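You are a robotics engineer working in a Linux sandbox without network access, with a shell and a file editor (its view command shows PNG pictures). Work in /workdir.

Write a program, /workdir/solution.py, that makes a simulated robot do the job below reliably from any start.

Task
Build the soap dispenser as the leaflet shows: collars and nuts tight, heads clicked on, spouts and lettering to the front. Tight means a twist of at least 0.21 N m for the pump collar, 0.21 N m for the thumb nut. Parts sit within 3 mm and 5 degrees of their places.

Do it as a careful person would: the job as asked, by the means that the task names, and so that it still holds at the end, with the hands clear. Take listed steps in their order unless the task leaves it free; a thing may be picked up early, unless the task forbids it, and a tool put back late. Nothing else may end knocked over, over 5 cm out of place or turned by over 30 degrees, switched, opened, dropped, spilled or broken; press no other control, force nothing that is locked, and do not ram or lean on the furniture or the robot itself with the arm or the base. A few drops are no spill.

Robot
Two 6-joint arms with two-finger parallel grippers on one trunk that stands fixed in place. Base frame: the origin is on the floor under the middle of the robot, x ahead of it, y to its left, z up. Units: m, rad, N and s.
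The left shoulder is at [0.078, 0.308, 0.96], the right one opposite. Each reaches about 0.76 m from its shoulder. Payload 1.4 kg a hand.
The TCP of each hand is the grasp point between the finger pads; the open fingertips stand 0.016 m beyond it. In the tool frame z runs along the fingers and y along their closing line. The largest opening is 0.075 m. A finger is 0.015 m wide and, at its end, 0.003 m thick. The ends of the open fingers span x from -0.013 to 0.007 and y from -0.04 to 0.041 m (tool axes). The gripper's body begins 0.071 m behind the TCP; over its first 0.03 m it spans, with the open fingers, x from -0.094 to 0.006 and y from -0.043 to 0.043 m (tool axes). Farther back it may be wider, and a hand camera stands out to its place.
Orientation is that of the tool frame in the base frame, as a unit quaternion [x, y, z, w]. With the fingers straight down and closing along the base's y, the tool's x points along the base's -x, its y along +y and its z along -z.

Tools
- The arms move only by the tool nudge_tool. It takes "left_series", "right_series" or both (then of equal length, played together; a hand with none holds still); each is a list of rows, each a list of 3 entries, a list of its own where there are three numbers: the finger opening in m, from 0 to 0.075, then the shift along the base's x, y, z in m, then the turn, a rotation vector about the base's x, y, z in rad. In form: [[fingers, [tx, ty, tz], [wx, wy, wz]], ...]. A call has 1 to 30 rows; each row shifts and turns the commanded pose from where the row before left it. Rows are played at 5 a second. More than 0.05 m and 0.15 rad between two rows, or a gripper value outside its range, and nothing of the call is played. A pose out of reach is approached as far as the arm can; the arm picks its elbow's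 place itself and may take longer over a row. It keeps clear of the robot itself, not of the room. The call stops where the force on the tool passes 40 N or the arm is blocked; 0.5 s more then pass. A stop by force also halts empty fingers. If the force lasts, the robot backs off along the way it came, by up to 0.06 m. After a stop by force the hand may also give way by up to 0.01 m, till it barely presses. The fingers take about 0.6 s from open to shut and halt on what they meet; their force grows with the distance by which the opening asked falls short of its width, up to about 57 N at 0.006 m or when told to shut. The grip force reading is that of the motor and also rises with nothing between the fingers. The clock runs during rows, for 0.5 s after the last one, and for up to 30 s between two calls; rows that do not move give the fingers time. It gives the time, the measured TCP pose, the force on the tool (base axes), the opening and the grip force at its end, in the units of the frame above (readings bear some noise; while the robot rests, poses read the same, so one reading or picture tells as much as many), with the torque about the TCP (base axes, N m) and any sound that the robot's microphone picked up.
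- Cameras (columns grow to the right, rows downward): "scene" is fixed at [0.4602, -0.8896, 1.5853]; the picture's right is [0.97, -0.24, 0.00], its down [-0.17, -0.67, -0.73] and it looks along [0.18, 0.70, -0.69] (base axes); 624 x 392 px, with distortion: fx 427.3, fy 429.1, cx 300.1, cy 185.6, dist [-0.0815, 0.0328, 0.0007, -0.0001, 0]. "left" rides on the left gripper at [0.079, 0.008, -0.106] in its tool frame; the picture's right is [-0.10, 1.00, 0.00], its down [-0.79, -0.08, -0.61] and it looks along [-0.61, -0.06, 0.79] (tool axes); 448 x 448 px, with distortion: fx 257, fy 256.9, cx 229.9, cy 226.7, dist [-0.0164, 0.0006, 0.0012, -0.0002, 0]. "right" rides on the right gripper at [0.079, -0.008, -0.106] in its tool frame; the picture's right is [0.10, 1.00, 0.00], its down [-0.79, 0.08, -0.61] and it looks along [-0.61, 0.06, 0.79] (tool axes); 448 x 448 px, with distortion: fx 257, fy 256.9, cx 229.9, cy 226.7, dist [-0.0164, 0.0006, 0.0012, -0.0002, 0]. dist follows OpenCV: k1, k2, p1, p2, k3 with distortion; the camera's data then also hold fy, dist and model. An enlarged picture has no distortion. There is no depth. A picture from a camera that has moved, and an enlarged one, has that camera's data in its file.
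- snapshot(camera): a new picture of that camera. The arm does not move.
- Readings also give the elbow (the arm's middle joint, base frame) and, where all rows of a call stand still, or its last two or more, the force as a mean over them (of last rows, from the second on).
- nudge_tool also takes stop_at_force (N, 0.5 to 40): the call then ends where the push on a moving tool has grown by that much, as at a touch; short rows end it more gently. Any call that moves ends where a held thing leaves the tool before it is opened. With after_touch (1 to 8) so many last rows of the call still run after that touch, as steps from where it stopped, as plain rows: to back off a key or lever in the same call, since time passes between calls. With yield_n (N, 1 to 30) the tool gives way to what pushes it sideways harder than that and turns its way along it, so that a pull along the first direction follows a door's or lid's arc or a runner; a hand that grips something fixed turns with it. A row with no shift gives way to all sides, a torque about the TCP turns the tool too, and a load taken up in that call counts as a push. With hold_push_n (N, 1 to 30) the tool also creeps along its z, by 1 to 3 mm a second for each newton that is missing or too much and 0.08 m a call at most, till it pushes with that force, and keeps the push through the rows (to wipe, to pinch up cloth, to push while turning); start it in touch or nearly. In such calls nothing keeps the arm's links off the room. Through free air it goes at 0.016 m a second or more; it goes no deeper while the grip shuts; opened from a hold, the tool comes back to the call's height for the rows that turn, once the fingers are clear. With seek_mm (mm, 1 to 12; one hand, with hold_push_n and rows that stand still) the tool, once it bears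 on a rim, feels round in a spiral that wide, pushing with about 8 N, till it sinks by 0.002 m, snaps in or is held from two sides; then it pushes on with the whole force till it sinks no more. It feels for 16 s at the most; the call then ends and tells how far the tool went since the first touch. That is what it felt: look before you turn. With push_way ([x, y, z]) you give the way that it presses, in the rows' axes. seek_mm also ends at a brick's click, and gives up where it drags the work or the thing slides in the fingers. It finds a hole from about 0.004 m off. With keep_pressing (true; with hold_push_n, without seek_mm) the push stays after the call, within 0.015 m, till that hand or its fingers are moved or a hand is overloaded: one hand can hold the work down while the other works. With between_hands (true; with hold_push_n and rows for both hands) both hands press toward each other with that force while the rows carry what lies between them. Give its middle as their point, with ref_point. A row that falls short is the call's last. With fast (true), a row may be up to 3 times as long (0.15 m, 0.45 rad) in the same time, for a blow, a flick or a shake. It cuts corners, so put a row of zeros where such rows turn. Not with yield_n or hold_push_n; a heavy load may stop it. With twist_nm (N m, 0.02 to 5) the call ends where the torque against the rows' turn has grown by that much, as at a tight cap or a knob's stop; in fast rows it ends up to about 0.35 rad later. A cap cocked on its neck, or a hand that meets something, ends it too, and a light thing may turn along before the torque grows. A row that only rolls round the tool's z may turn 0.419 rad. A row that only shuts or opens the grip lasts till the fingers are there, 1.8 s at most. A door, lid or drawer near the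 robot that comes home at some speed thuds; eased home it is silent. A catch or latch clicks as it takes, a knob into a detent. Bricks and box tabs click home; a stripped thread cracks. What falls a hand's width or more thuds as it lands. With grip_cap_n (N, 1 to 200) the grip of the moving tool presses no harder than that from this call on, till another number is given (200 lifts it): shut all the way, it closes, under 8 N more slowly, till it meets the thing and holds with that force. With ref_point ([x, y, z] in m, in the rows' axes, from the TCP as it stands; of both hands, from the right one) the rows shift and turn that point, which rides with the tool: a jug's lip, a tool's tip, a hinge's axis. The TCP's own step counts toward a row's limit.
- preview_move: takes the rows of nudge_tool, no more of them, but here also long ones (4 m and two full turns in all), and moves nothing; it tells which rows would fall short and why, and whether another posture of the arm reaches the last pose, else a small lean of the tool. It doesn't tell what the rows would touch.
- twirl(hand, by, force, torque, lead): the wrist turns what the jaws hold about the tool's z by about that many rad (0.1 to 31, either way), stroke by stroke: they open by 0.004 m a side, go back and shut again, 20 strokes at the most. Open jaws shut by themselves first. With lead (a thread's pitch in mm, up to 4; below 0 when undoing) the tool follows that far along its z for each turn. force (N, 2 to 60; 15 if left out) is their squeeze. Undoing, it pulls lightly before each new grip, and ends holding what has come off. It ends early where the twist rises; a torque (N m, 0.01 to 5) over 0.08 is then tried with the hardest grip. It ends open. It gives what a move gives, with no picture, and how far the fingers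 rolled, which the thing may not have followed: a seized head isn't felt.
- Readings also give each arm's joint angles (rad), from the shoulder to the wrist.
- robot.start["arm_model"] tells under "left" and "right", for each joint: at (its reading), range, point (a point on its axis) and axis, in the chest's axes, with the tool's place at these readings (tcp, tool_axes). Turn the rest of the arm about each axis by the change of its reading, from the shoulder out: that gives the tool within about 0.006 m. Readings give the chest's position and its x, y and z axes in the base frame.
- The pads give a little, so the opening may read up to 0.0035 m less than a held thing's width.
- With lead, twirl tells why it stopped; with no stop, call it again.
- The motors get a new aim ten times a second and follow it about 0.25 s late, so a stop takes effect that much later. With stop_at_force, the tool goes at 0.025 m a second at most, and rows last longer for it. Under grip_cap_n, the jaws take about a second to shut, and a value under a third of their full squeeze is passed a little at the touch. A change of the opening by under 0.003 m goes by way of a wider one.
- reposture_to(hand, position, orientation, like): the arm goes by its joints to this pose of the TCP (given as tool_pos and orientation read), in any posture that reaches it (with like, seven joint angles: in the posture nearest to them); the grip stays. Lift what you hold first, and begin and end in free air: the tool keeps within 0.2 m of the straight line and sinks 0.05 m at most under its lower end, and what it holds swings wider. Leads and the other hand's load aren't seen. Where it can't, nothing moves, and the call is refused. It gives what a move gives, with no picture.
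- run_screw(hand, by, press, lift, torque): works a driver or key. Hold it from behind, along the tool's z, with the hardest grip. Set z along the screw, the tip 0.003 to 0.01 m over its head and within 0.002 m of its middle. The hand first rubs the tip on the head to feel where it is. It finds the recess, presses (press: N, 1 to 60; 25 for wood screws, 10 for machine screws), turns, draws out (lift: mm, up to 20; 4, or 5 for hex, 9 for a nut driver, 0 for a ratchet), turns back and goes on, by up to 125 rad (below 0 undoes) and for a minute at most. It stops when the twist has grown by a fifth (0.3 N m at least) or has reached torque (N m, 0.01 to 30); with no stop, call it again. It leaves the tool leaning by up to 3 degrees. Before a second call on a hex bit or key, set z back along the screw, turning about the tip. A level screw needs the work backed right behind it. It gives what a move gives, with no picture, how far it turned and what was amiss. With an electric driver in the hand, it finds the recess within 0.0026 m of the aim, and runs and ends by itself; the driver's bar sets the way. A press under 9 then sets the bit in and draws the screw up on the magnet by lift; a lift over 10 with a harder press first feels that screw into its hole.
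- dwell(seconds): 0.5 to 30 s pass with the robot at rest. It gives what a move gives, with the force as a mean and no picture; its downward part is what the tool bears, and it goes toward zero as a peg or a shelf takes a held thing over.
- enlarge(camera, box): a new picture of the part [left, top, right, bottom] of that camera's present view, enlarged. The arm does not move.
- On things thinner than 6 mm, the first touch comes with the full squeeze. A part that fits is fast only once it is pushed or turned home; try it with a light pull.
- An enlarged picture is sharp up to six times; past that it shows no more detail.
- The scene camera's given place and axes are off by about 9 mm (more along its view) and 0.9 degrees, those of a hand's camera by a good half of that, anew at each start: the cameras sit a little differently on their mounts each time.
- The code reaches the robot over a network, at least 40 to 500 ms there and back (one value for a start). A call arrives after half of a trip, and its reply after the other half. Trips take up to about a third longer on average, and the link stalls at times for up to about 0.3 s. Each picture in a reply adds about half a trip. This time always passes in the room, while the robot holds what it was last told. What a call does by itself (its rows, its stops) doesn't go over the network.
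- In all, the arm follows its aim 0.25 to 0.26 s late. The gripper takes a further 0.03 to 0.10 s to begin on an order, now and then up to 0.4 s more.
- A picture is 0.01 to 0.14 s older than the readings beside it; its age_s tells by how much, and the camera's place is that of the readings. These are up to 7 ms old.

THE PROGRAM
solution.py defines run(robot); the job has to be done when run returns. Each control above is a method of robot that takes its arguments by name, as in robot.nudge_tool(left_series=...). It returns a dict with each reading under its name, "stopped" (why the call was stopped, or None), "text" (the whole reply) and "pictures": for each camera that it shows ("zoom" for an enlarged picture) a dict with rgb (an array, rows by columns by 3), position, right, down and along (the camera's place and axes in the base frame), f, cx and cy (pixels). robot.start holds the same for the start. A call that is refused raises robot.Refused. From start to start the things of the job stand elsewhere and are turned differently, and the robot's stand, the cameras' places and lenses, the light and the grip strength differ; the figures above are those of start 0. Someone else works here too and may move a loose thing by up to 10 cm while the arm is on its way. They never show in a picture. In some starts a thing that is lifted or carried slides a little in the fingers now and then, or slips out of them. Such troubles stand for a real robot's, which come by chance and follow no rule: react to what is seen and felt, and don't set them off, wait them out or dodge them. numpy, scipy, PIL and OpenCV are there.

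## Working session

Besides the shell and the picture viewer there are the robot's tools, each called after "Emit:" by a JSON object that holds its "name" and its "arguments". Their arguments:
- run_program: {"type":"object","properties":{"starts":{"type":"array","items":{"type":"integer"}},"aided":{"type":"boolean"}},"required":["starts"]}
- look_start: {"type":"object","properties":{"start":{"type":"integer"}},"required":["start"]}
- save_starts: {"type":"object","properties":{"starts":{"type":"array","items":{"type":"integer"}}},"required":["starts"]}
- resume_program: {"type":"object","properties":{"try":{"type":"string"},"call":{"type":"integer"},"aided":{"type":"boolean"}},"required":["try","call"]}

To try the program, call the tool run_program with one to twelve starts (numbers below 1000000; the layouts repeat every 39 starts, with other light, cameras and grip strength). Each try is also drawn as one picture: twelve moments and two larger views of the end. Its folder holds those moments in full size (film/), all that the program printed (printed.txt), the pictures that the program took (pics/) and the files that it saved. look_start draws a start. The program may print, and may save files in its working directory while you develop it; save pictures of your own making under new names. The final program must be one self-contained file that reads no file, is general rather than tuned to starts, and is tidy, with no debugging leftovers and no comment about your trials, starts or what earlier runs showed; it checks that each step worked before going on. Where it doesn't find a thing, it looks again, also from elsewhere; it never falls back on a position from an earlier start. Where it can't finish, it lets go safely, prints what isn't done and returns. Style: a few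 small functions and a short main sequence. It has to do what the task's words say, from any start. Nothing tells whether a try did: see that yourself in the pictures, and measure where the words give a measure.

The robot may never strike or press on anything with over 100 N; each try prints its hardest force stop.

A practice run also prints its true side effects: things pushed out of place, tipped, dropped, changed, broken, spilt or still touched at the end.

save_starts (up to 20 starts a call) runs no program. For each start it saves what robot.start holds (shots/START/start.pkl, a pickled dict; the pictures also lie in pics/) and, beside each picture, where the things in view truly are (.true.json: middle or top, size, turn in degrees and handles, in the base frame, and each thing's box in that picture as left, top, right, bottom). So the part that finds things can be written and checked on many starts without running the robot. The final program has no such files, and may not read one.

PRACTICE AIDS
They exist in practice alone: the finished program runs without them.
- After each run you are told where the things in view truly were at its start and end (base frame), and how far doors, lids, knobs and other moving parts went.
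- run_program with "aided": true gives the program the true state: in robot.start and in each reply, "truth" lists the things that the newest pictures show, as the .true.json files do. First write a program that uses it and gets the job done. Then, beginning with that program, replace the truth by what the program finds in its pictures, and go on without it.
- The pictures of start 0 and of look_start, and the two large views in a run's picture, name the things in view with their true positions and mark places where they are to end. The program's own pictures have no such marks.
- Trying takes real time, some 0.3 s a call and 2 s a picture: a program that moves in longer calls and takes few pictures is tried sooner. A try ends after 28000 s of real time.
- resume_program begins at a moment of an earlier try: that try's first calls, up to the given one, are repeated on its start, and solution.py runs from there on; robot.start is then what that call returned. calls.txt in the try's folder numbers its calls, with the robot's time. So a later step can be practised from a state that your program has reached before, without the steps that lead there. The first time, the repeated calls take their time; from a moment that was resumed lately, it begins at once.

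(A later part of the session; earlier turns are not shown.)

```bash
cd /workdir; cat src/g_plan.py
```

```text
# ---------------------------------------------------------------- choosing grips and stopovers

def pitch_of(tools):
    return np.arctan2(-tools[..., Z, X], -tools[..., Z, Z])


def backed_off(tools, distance):
    """Tool poses drawn back and up from what the open fingers are around."""
    out = tools.copy()
    out[..., :3, 3] += distance * unit(UP - tools[..., :3, Z])
    return out


def pose_costs(arm, tools, *also):
    """How awkward tool poses are for an arm that must also reach some others; infinite if it cannot."""
    slack = np.min([arm.slack(poses) for poses in (tools, *also)], 0)
    tilt = ((pitch_of(tools) - 20 * DEG) / (35 * DEG)) ** 2 + (tools[..., Z, Y] / .4) ** 2
    roll = (solve_joints(arm.base, tools)[..., 5] / 1.8) ** 2
    return np.where(slack > .03, (.12 / (abs(slack) + .03)) ** 2 + tilt + roll, np.inf)


def crowding(tools, opening, bodies):
    """A cost for how near the open hand comes to these bodies; infinite if it touches them."""
    balls, costs = hand_balls(opening), 0
    for part, margin, weight in (balls[:, Z] > -.035, .01, 1), (balls[:, Z] < -.035, .014, 5):
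        room = np.array([clearance(balls[part], tools, [body], margin) for body in bodies])
        costs = costs + np.where(room.min(0) > 0, weight * ((1 - room / margin) ** 2).sum(0), np.inf)
    return costs


def grip_costs(cell, thing, grips, poses, rise, ignored=()):
    """The cost of holding a thing in each of these poses (rows) with each arm and grip (columns)."""
    tools, widths, extras, _, spins = map(np.array, zip(*grips))
    tools, bodies = poses[:, None] @ tools, obstacles(cell, thing, *ignored)
    costs = np.stack([pose_costs(arm, tools, shift(rise * UP) @ tools, backed_off(tools, .06)) for arm in cell.arms], 1)
    lowest = (tools[..., Z, :3] @ BODY_BALLS[:, :3].T - BODY_BALLS[:, 3]).min(-1) * MM + tools[..., Z, 3]
    costs += np.where(lowest > TABLE, extras + 12 * (spins > 0) * (rise > LIFT), np.inf)[:, None]
    costs[:, [arm.held not in (None, thing) for arm in cell.arms]] = np.inf
    for width in np.unique(widths):
        rows, columns = np.nonzero(np.isfinite(costs).any(1) & (widths == width))
        costs[rows, :, columns] += crowding(tools[rows, columns], width + .012, bodies)[:, None]
    return costs.reshape(len(poses), -1)


def free_places(cell, thing, region=lambda places: True):
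    """Poses in which a thing could rest on open, level ground, all ways round, near either arm or both."""
    grid = np.array(list(itertools.product(np.arange(-.2, .12, .02), np.arange(-.3, .98, .02), [0])))
    places = apply(cell.site(), grid)
    reach = np.ptp(thing.shape.points, axis=0).max() / 2
    floors = np.array([cell.floor(places + step) for step in circle(reach, 0, count=8)])
    places[:, Z] = TABLE + MAT * (floors[0] >= 0)
    spots = np.array([shift(place + .024 * UP) for place in places])
    bodies = [body for body in obstacles(cell, thing) if body[0] is not cell.room]
    room = clearance(np.array([[0, 0, .1, 0]]), spots, [(cell.fence, cell.site())], .12)
    for shape, pose in bodies:
        points = apply(pose, shape.cloud)
        points = points[points[:, Z] > TABLE + MAT + .003]
        if len(points):
            room = np.minimum(room, np.linalg.norm(places[:, None, :2] - points[:, :2], axis=2).min(1))
    far = np.array([np.linalg.norm((places - arm.base)[:, :2], axis=1) for arm in cell.arms])
    fit = (np.ptp(floors, axis=0) == 0) & (room > reach + .012) & region(places)
    chosen = {k for way, count in ((far[0], 3), (far[1], 2), (far.max(0), 3))
              for k in peaks(np.where(fit, 1 + room - 2 * (way - .38) ** 2, -1), places, .07, count)}
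    rests = [rest @ spin for rest in thing.shape.rests for spin in thing.shape.turns[::2 if rest[Z, Z] < .9 else 99]]
    return np.array([shift(places[k]) @ turn(Z, yaw) @ rest for k in sorted(chosen)
                     for yaw in np.arange(0, 360, 20) * DEG for rest in rests]).reshape(-1, 4, 4)


def lift_out(cell, thing):
    """How far a thing must rise straight up to come free of what it sits in."""
    if thing.parent is cell.seats[thing].parent:
        return cell.seats[thing].clear + .01
    return .128 if thing.parent and thing in cell.inserts else LIFT


def first_grips(cell, thing, ignored=()):
    """The grips to choose from, and what it costs to begin with each of them in each hand."""
    if thing.parent in cell.arms:
        grips = [Grip(inv(thing.local), thing.parent.width), *thing.shape.grips]
        costs = np.where(np.arange(2 * len(grips)) == cell.arms.index(thing.parent) * len(grips), 0, np.inf)
    else:
        grips = thing.shape.grips
        costs = grip_costs(cell, thing, grips, thing.pose()[None], lift_out(cell, thing), ignored)[0]
    worthy = (costs <= costs.min() + 6).reshape(2, -1).any(0) & (costs.min() < np.inf) | [grip.cost < LAST_RESORT for grip in grips]
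    return list(itertools.compress(grips, worthy)), costs[np.tile(worthy, 2)]


def plan_move(cell, thing, goals, rise):
    """The arm and grip for the first move towards one of the goal poses, where it ends, and whether that is the goal."""
    grips, start = first_grips(cell, thing)
    ends, onward = goals, grip_costs(cell, thing, grips, goals, rise)
    if (start + onward).min() > 6 and len(stops := free_places(cell, thing)):
        ends, resting = np.r_[goals, stops], grip_costs(cell, thing, grips, stops, LIFT)
        for _ in range(3):
            onward = np.r_[onward[:len(goals)], resting + 3 + (resting + onward.min(0)).min(1)[:, None]]
    end, option = np.unravel_index((start + onward).argmin(), onward.shape)
    if not np.isfinite(start[option] + onward[end, option]):
        raise Trouble(f'no grip brings the {thing.name} to its place', thing)
    side, index = divmod(option, len(grips))
    return cell.arms[side], grips[index], ends[end], end < len(goals)
```

```bash
cd /workdir; cat src/h_hand.py
```

```text
# ---------------------------------------------------------------- picking up and putting down

CLOSE = np.array([.5 * MM, .5 * MM, 1.5 * MM, 1.2 * DEG, 1.2 * DEG, .8 * DEG])
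NECK_RIM = .012     # a collar that is off centre lands on the bottle's neck so high over its seat
EMPTY = .0012     # the opening of fingers that have shut on nothing


def see(cell, arm, thing, spread):
    for more in 0, doubt(4, 2, 4, 4):
        thing.loosen(spread + more)
        if cell.look(arm, thing)[0]:
            return
    raise Lost(thing)


def reach_around(cell, arm, thing, grip):
    """Brings the open fingers around a thing, looking at it on the way."""
    target = lambda distance: backed_off(thing.pose() @ grip.tool, distance)
    above = min(apply(thing.pose(), thing.shape.points)[:, Z].max() - target(0)[Z, 3], .04)
    roomy = lambda extra: clearance(hand_balls(grip.width + extra), target(.004)[None], obstacles(cell, thing)) > .003
    take_turn(cell, arm)
    arm.opening = min(grip.width + next(filter(roomy, (.026, .018)), .012), WIDEST)
    go(cell, arm, target(above + .04))
    see(cell, arm, thing, doubt(3, .2, .2, 3))
    arm.slide(target(above + .015), target(.002))
    see(cell, arm, thing, doubt(1, .2, .2, 1))
    for laxity in 1, 2, 3:
        arm.trim(target(0), PINCH, CLOSE * [2, 2, 1, 2, 2, 2] * grip.play * [laxity, laxity, min(laxity, 2), *[laxity] * 3], tries=3)
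    if np.linalg.norm(arm.miss(target(0), PINCH, 0)[0][:3]) > .004 * grip.play:
        thing.shape.grips = [other for other in thing.shape.grips if other is not grip]
        raise Trouble(f'the fingers do not get around the {thing.name}')


def pick(cell, arm, thing, grip):
    rise = lift_out(cell, thing)
    reach_around(cell, arm, thing, grip)
    off = apply(inv(arm.pose()) @ thing.pose() @ grip.tool, PINCH) - PINCH
    arm.grip(0)
    if not -.005 < arm.width - grip.width < .003:
        raise Lost(thing)
    thing.put(arm, shift(off * [1, 0, 1]) @ inv(grip.tool), IN_HAND, PINCH)
    thing.sway(np.r_[0, 0, 0, grip.spin * thing.local[:3, Z]])
    arm.take(thing)
    arm.slide(shift(rise * UP) @ arm.pose())
    check_hold(cell, arm)


def has_slid(cell, view, arm):
    """Whether a view shows the held thing away from where it is believed to sit in the fingers."""
    thing = arm.held
    cell.hang_screens(view, arm, thing)
    expected, cov = cell.belief.expect(arm.close_up, thing)
    wide = cov + slide_doubt(thing)
    near, far = Fit(view, thing.shape, expected, expected, wide, 2), best_fit(view, thing.shape, expected, wide)
    fit = far if far and far.merit() > 1.2 * near.merit() else near
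    off = log6(inv(expected) @ fit.pose)
    return fit.merit() < GOOD_FIT or off @ fit.weight @ np.linalg.solve(np.eye(6) + cov @ fit.weight, off) > 16


def check_hold(cell, arm):
    """Measures how the held thing sits in the fingers, which may have changed."""
    thing = arm.held
    for spread, margin in (.4, .016), (4, .03):
        thing.loosen(spread * SLIDE, PINCH)
        view = arm.photograph(apply(thing.pose(), thing.shape.points), margin)
        if spread < 1 and has_slid(cell, view, arm):
            thing.loosen(4 * SLIDE, PINCH)
        if arm.width > EMPTY and cell.measure(view, arm, thing):
            return
    raise Lost(thing)


def let_go(cell, arm, width, away=.06):
    arm.relax(width + .012)
    arm.held = None
    take_turn(cell, arm)
    arm.slide(backed_off(arm.pose(), away))


def set_down(cell, arm, pose):
    """Stands or lays the held thing on the table."""
    thing = arm.held
    target = lambda height: shift(height * UP) @ pose @ inv(thing.local)
    take_turn(cell, arm)
    go(cell, arm, target(.025))
    try:
        check_hold(cell, arm)
    except Lost:
        if arm.width < EMPTY:
            raise
    arm.slide(target(.004), pace=.15)
    arm.sink(.02, 2)
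    thing.put(None, shift(*(thing.pose() - pose)[:2, 3], 0) @ pose, doubt(2, 1, 1, 2))
    let_go(cell, arm, arm.width + .01)
    see(cell, arm, thing, doubt(4, .2, .2, 4))


def post_observer(cell, arm, seat):
    """Brings the other camera to where it will see the held part enter, across this one's sight; gives all viewers."""
    other, points = cell.other(arm), around_mouth(arm.held, seat, .018)[::2]
    middle, lowered = points.mean(0), shift((seat.entry + .003 - seat.height(arm.held)) * UP)
    screens = [(*body, 0) for body in obstacles(cell, arm.held)] + [(shape, lowered @ pose, .002) for shape, pose in arm.bodies()]
    sight = unit(middle - (lowered @ arm.camera.pose())[:3, 3])

    def drawback(eye):
        hidden = [shape.hides(apply(inv(pose), points), apply(inv(pose), eye), margin) for shape, pose, margin in screens]
        return 16 * np.any(hidden, 0).mean() + 12 * (unit(middle - eye) @ sight) ** 2

    pose = vantage(cell, other, middle, .29, -20 * other.side, 20, .04, drawback)
    if pose is None:
        return [arm]
    go(cell, other, pose)
    return [other, arm]


def around_mouth(thing, seat, reach):
    """Points of a part that is about to go into its seat, within reach of the rim."""
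    points = apply(seat.pose() @ shift((seat.entry + .003) * UP), thing.shape.cloud)
    return points[abs(points[:, Z] - seat.pose()[Z, 3] - seat.mouth) < reach]


def watch_seat(cell, viewers, thing, seat, wide=False):
    """Measures a part and the things around its seat, in one picture for each viewer; gives those seen."""
    points = around_mouth(thing, seat, .09)
    near = [other for other in cell.known(thing, *cell.mats) if other.parent not in (None, *cell.mats)
            and other.shape.distance(apply(inv(other.pose()), points)).min() < .03]
    things = list(dict.fromkeys([cell.bracket] * wide + [seat.parent, *near, thing]))
    points = np.concatenate([points, *(apply(each.pose(), each.shape.points) for each in (cell.bracket, thing) * wide)])
    cell.bracket.loosen(doubt(.5, .05, .05, .2))
    spots = [points]
    if thing is cell.bar and not wide:
        spots = [apply(seat.pose(), [(0, y * MM, z) for z in (-.02, .035)]) for y in POSTS]
    return {each for arm in viewers for spot in spots
            for each in itertools.compress(things, cell.look(arm, *things, at=spot, margin=.025))}


def keep_watch(cell, viewers, seat, wide=False):
    """Watches the seat of the last viewer's part, and makes sure of the part or the bracket if one is not seen."""
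    thing = viewers[-1].held
    seen = watch_seat(cell, viewers, thing, seat, wide)
    if thing not in seen:
        check_hold(cell, viewers[-1])
    if not seen - {thing} or wide and cell.bracket not in seen:
        see(cell, viewers[0], cell.bracket, doubt(2, .1, .1, 1))


def over_seat(thing, seat, height, aside=(0, 0)):
    """The tool pose that holds a part so high over its seat."""
    return seat.pose() @ shift(*aside, height) @ inv(thing.local)


def beside(thing, seat):
    """How far a part is off its seat's axis at the rim."""
    return np.linalg.norm(apply(inv(seat.pose()) @ thing.pose(), (seat.mouth - seat.height(thing)) * UP)[:2])


def line_up(cell, viewers, seat, rim, hover, aside=(0, 0)):
    """Steers the held part by sight, hovering over the height of a rim, until sinking would bring it past that."""
    arm, thing = viewers[-1], viewers[-1].held
    allowed = CLOSE * ([1, 1, 1.5, .5, .5, .3] if thing is cell.bar else [1, 1, 1.5, 1, 1, 1])
    arm.slide(over_seat(thing, seat, rim + 2 * hover, aside), pace=.2)
    for count in range(6):
        keep_watch(cell, [arm] if count % 3 and thing is not cell.bar else viewers, seat)
        if seat.height(thing) < rim - .003 and beside(thing, seat) < .002:
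            return
        if seat.height(thing) < rim + .4 * hover:
            arm.slide(over_seat(thing, seat, rim + 2 * hover, aside), pace=.2)
        target, tip = over_seat(thing, seat, rim, aside), apply(thing.local, (seat.mouth - rim) * UP)
        if arm.trim(target, tip, allowed * (1 + count / 5), hover):
            return
        if count > 1 and np.linalg.norm(arm.miss(target, tip, hover)[0][:2]) > .005:
            raise Trouble(f'the {thing.name} cannot be lined up with its seat')


def after_contact(cell, viewers, seat):
    """Measures how high the held part is over its seat, allowing that a touch has shifted it or the bracket."""
    thing = viewers[-1].held
    cell.bracket.loosen(doubt(1.2, .05, .05, .4))
    thing.loosen(SLIDE * [.5, 1, .5, 1, .5, 1], PINCH)
    keep_watch(cell, viewers, seat)
    if beside(thing, seat) > .005:
        raise Trouble(f'the {thing.name} has come down beside its seat')
    return seat.height(thing)


def slip_in(cell, viewers, seat):
    """Sinks the held part past the rim of its seat; if it comes down on the rim, that tells its height."""
    arm, thing, depth = viewers[-1], viewers[-1].held, min(.005, .55 * (seat.entry - seat.rest))
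    if arm.sink(seat.height(thing) - seat.entry + depth, 4) or after_contact(cell, viewers, seat) < seat.entry - depth / 2:
        return True
    if not seat.lead and abs(lift := seat.entry - seat.height(thing)) < .0016:
        on_rim = inv(seat.parent.pose()) @ thing.pose() @ shift(lift * UP)
        cell.belief.learn(seat.parent, thing, on_rim, np.diag(np.arange(6) == Z) / (.4 * MM) ** 2)
    return False


def snap_on(cell, viewers, seat):
    arm = viewers[-1]
    arm.snapped = False
    arm.sink(seat.height(arm.held), 3)
    if not arm.snapped and seat.height(arm.held) > .006 and after_contact(cell, viewers, seat) > .0065:
        return False
    for force in np.arange(5, 17, 1.5):
        if not arm.snapped:
            arm.press(force)
    return arm.snapped or after_contact(cell, viewers, seat) < .0015


def enter(cell, arm, seat, ease_in):
    """Lines the held part up and eases it into its seat, trying around that place if it meets the rim."""
    thing = arm.held
    take_turn(cell, arm)
    go(cell, arm, over_seat(thing, seat, seat.clear + .018))
    check_hold(cell, arm)
    viewers = post_observer(cell, arm, seat)
    keep_watch(cell, viewers, seat, wide=True)
    if seat.clear > seat.entry:
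        arm.trim(over_seat(thing, seat, seat.clear + .008), thing.local[:3, 3], 3 * CLOSE)
    for aside in np.r_[np.zeros((2, 3)), circle(1.3 * MM, 0, count=4)][:, :2]:
        line_up(cell, viewers, seat, seat.entry, .004, aside)
        if ease_in(cell, viewers, seat):
            return viewers
    raise Trouble(f'the {thing.name} does not go into its seat')


def push_home(cell, viewers, seat):
    """Sinks the held part as far into its seat as it slides, and lets go of it there."""
    arm, thing = viewers[-1], viewers[-1].held
    for force in 2, 4, 6, 8:
        if force > 2 and thing in cell.collars and seat.height(thing) > NECK_RIM - .001:
            line_up(cell, viewers, seat, NECK_RIM, .0022)
        if seat.height(thing) > seat.rest + .004 and not seat.lead:
            arm.slide(over_seat(thing, seat, seat.rest), pace=.12)
        arm.sink(seat.height(thing) - seat.rest + .005, force)
        if after_contact(cell, viewers, seat) < seat.rest + .002:
            break
    else:
        raise Trouble(f'the {thing.name} sticks {seat.height(thing) / MM:.0f} mm above its seat')
    thing.put(seat.parent, seat.local @ shift(seat.height(thing) * bool(seat.rest) * UP), doubt(.5, .8, .6, 1))
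    let_go(cell, arm, arm.width + .002)
    if thing not in watch_seat(cell, [arm], thing, seat):
        see(cell, arm, thing, doubt(.5, 1.5, 3, 1))


def bring(cell, thing, goals, rise):
    """Gets a thing in a grip that suits one of the goal poses, by way of stopovers; gives the arm and that goal."""
    for _ in range(5):
        arm, grip, end, final = plan_move(cell, thing, goals, rise)
        if not arm.held:
            pick(cell, arm, thing, grip)
        if final:
            return arm, end
        set_down(cell, arm, end)
    raise Trouble(f'cannot bring the {thing.name} to its place')
```

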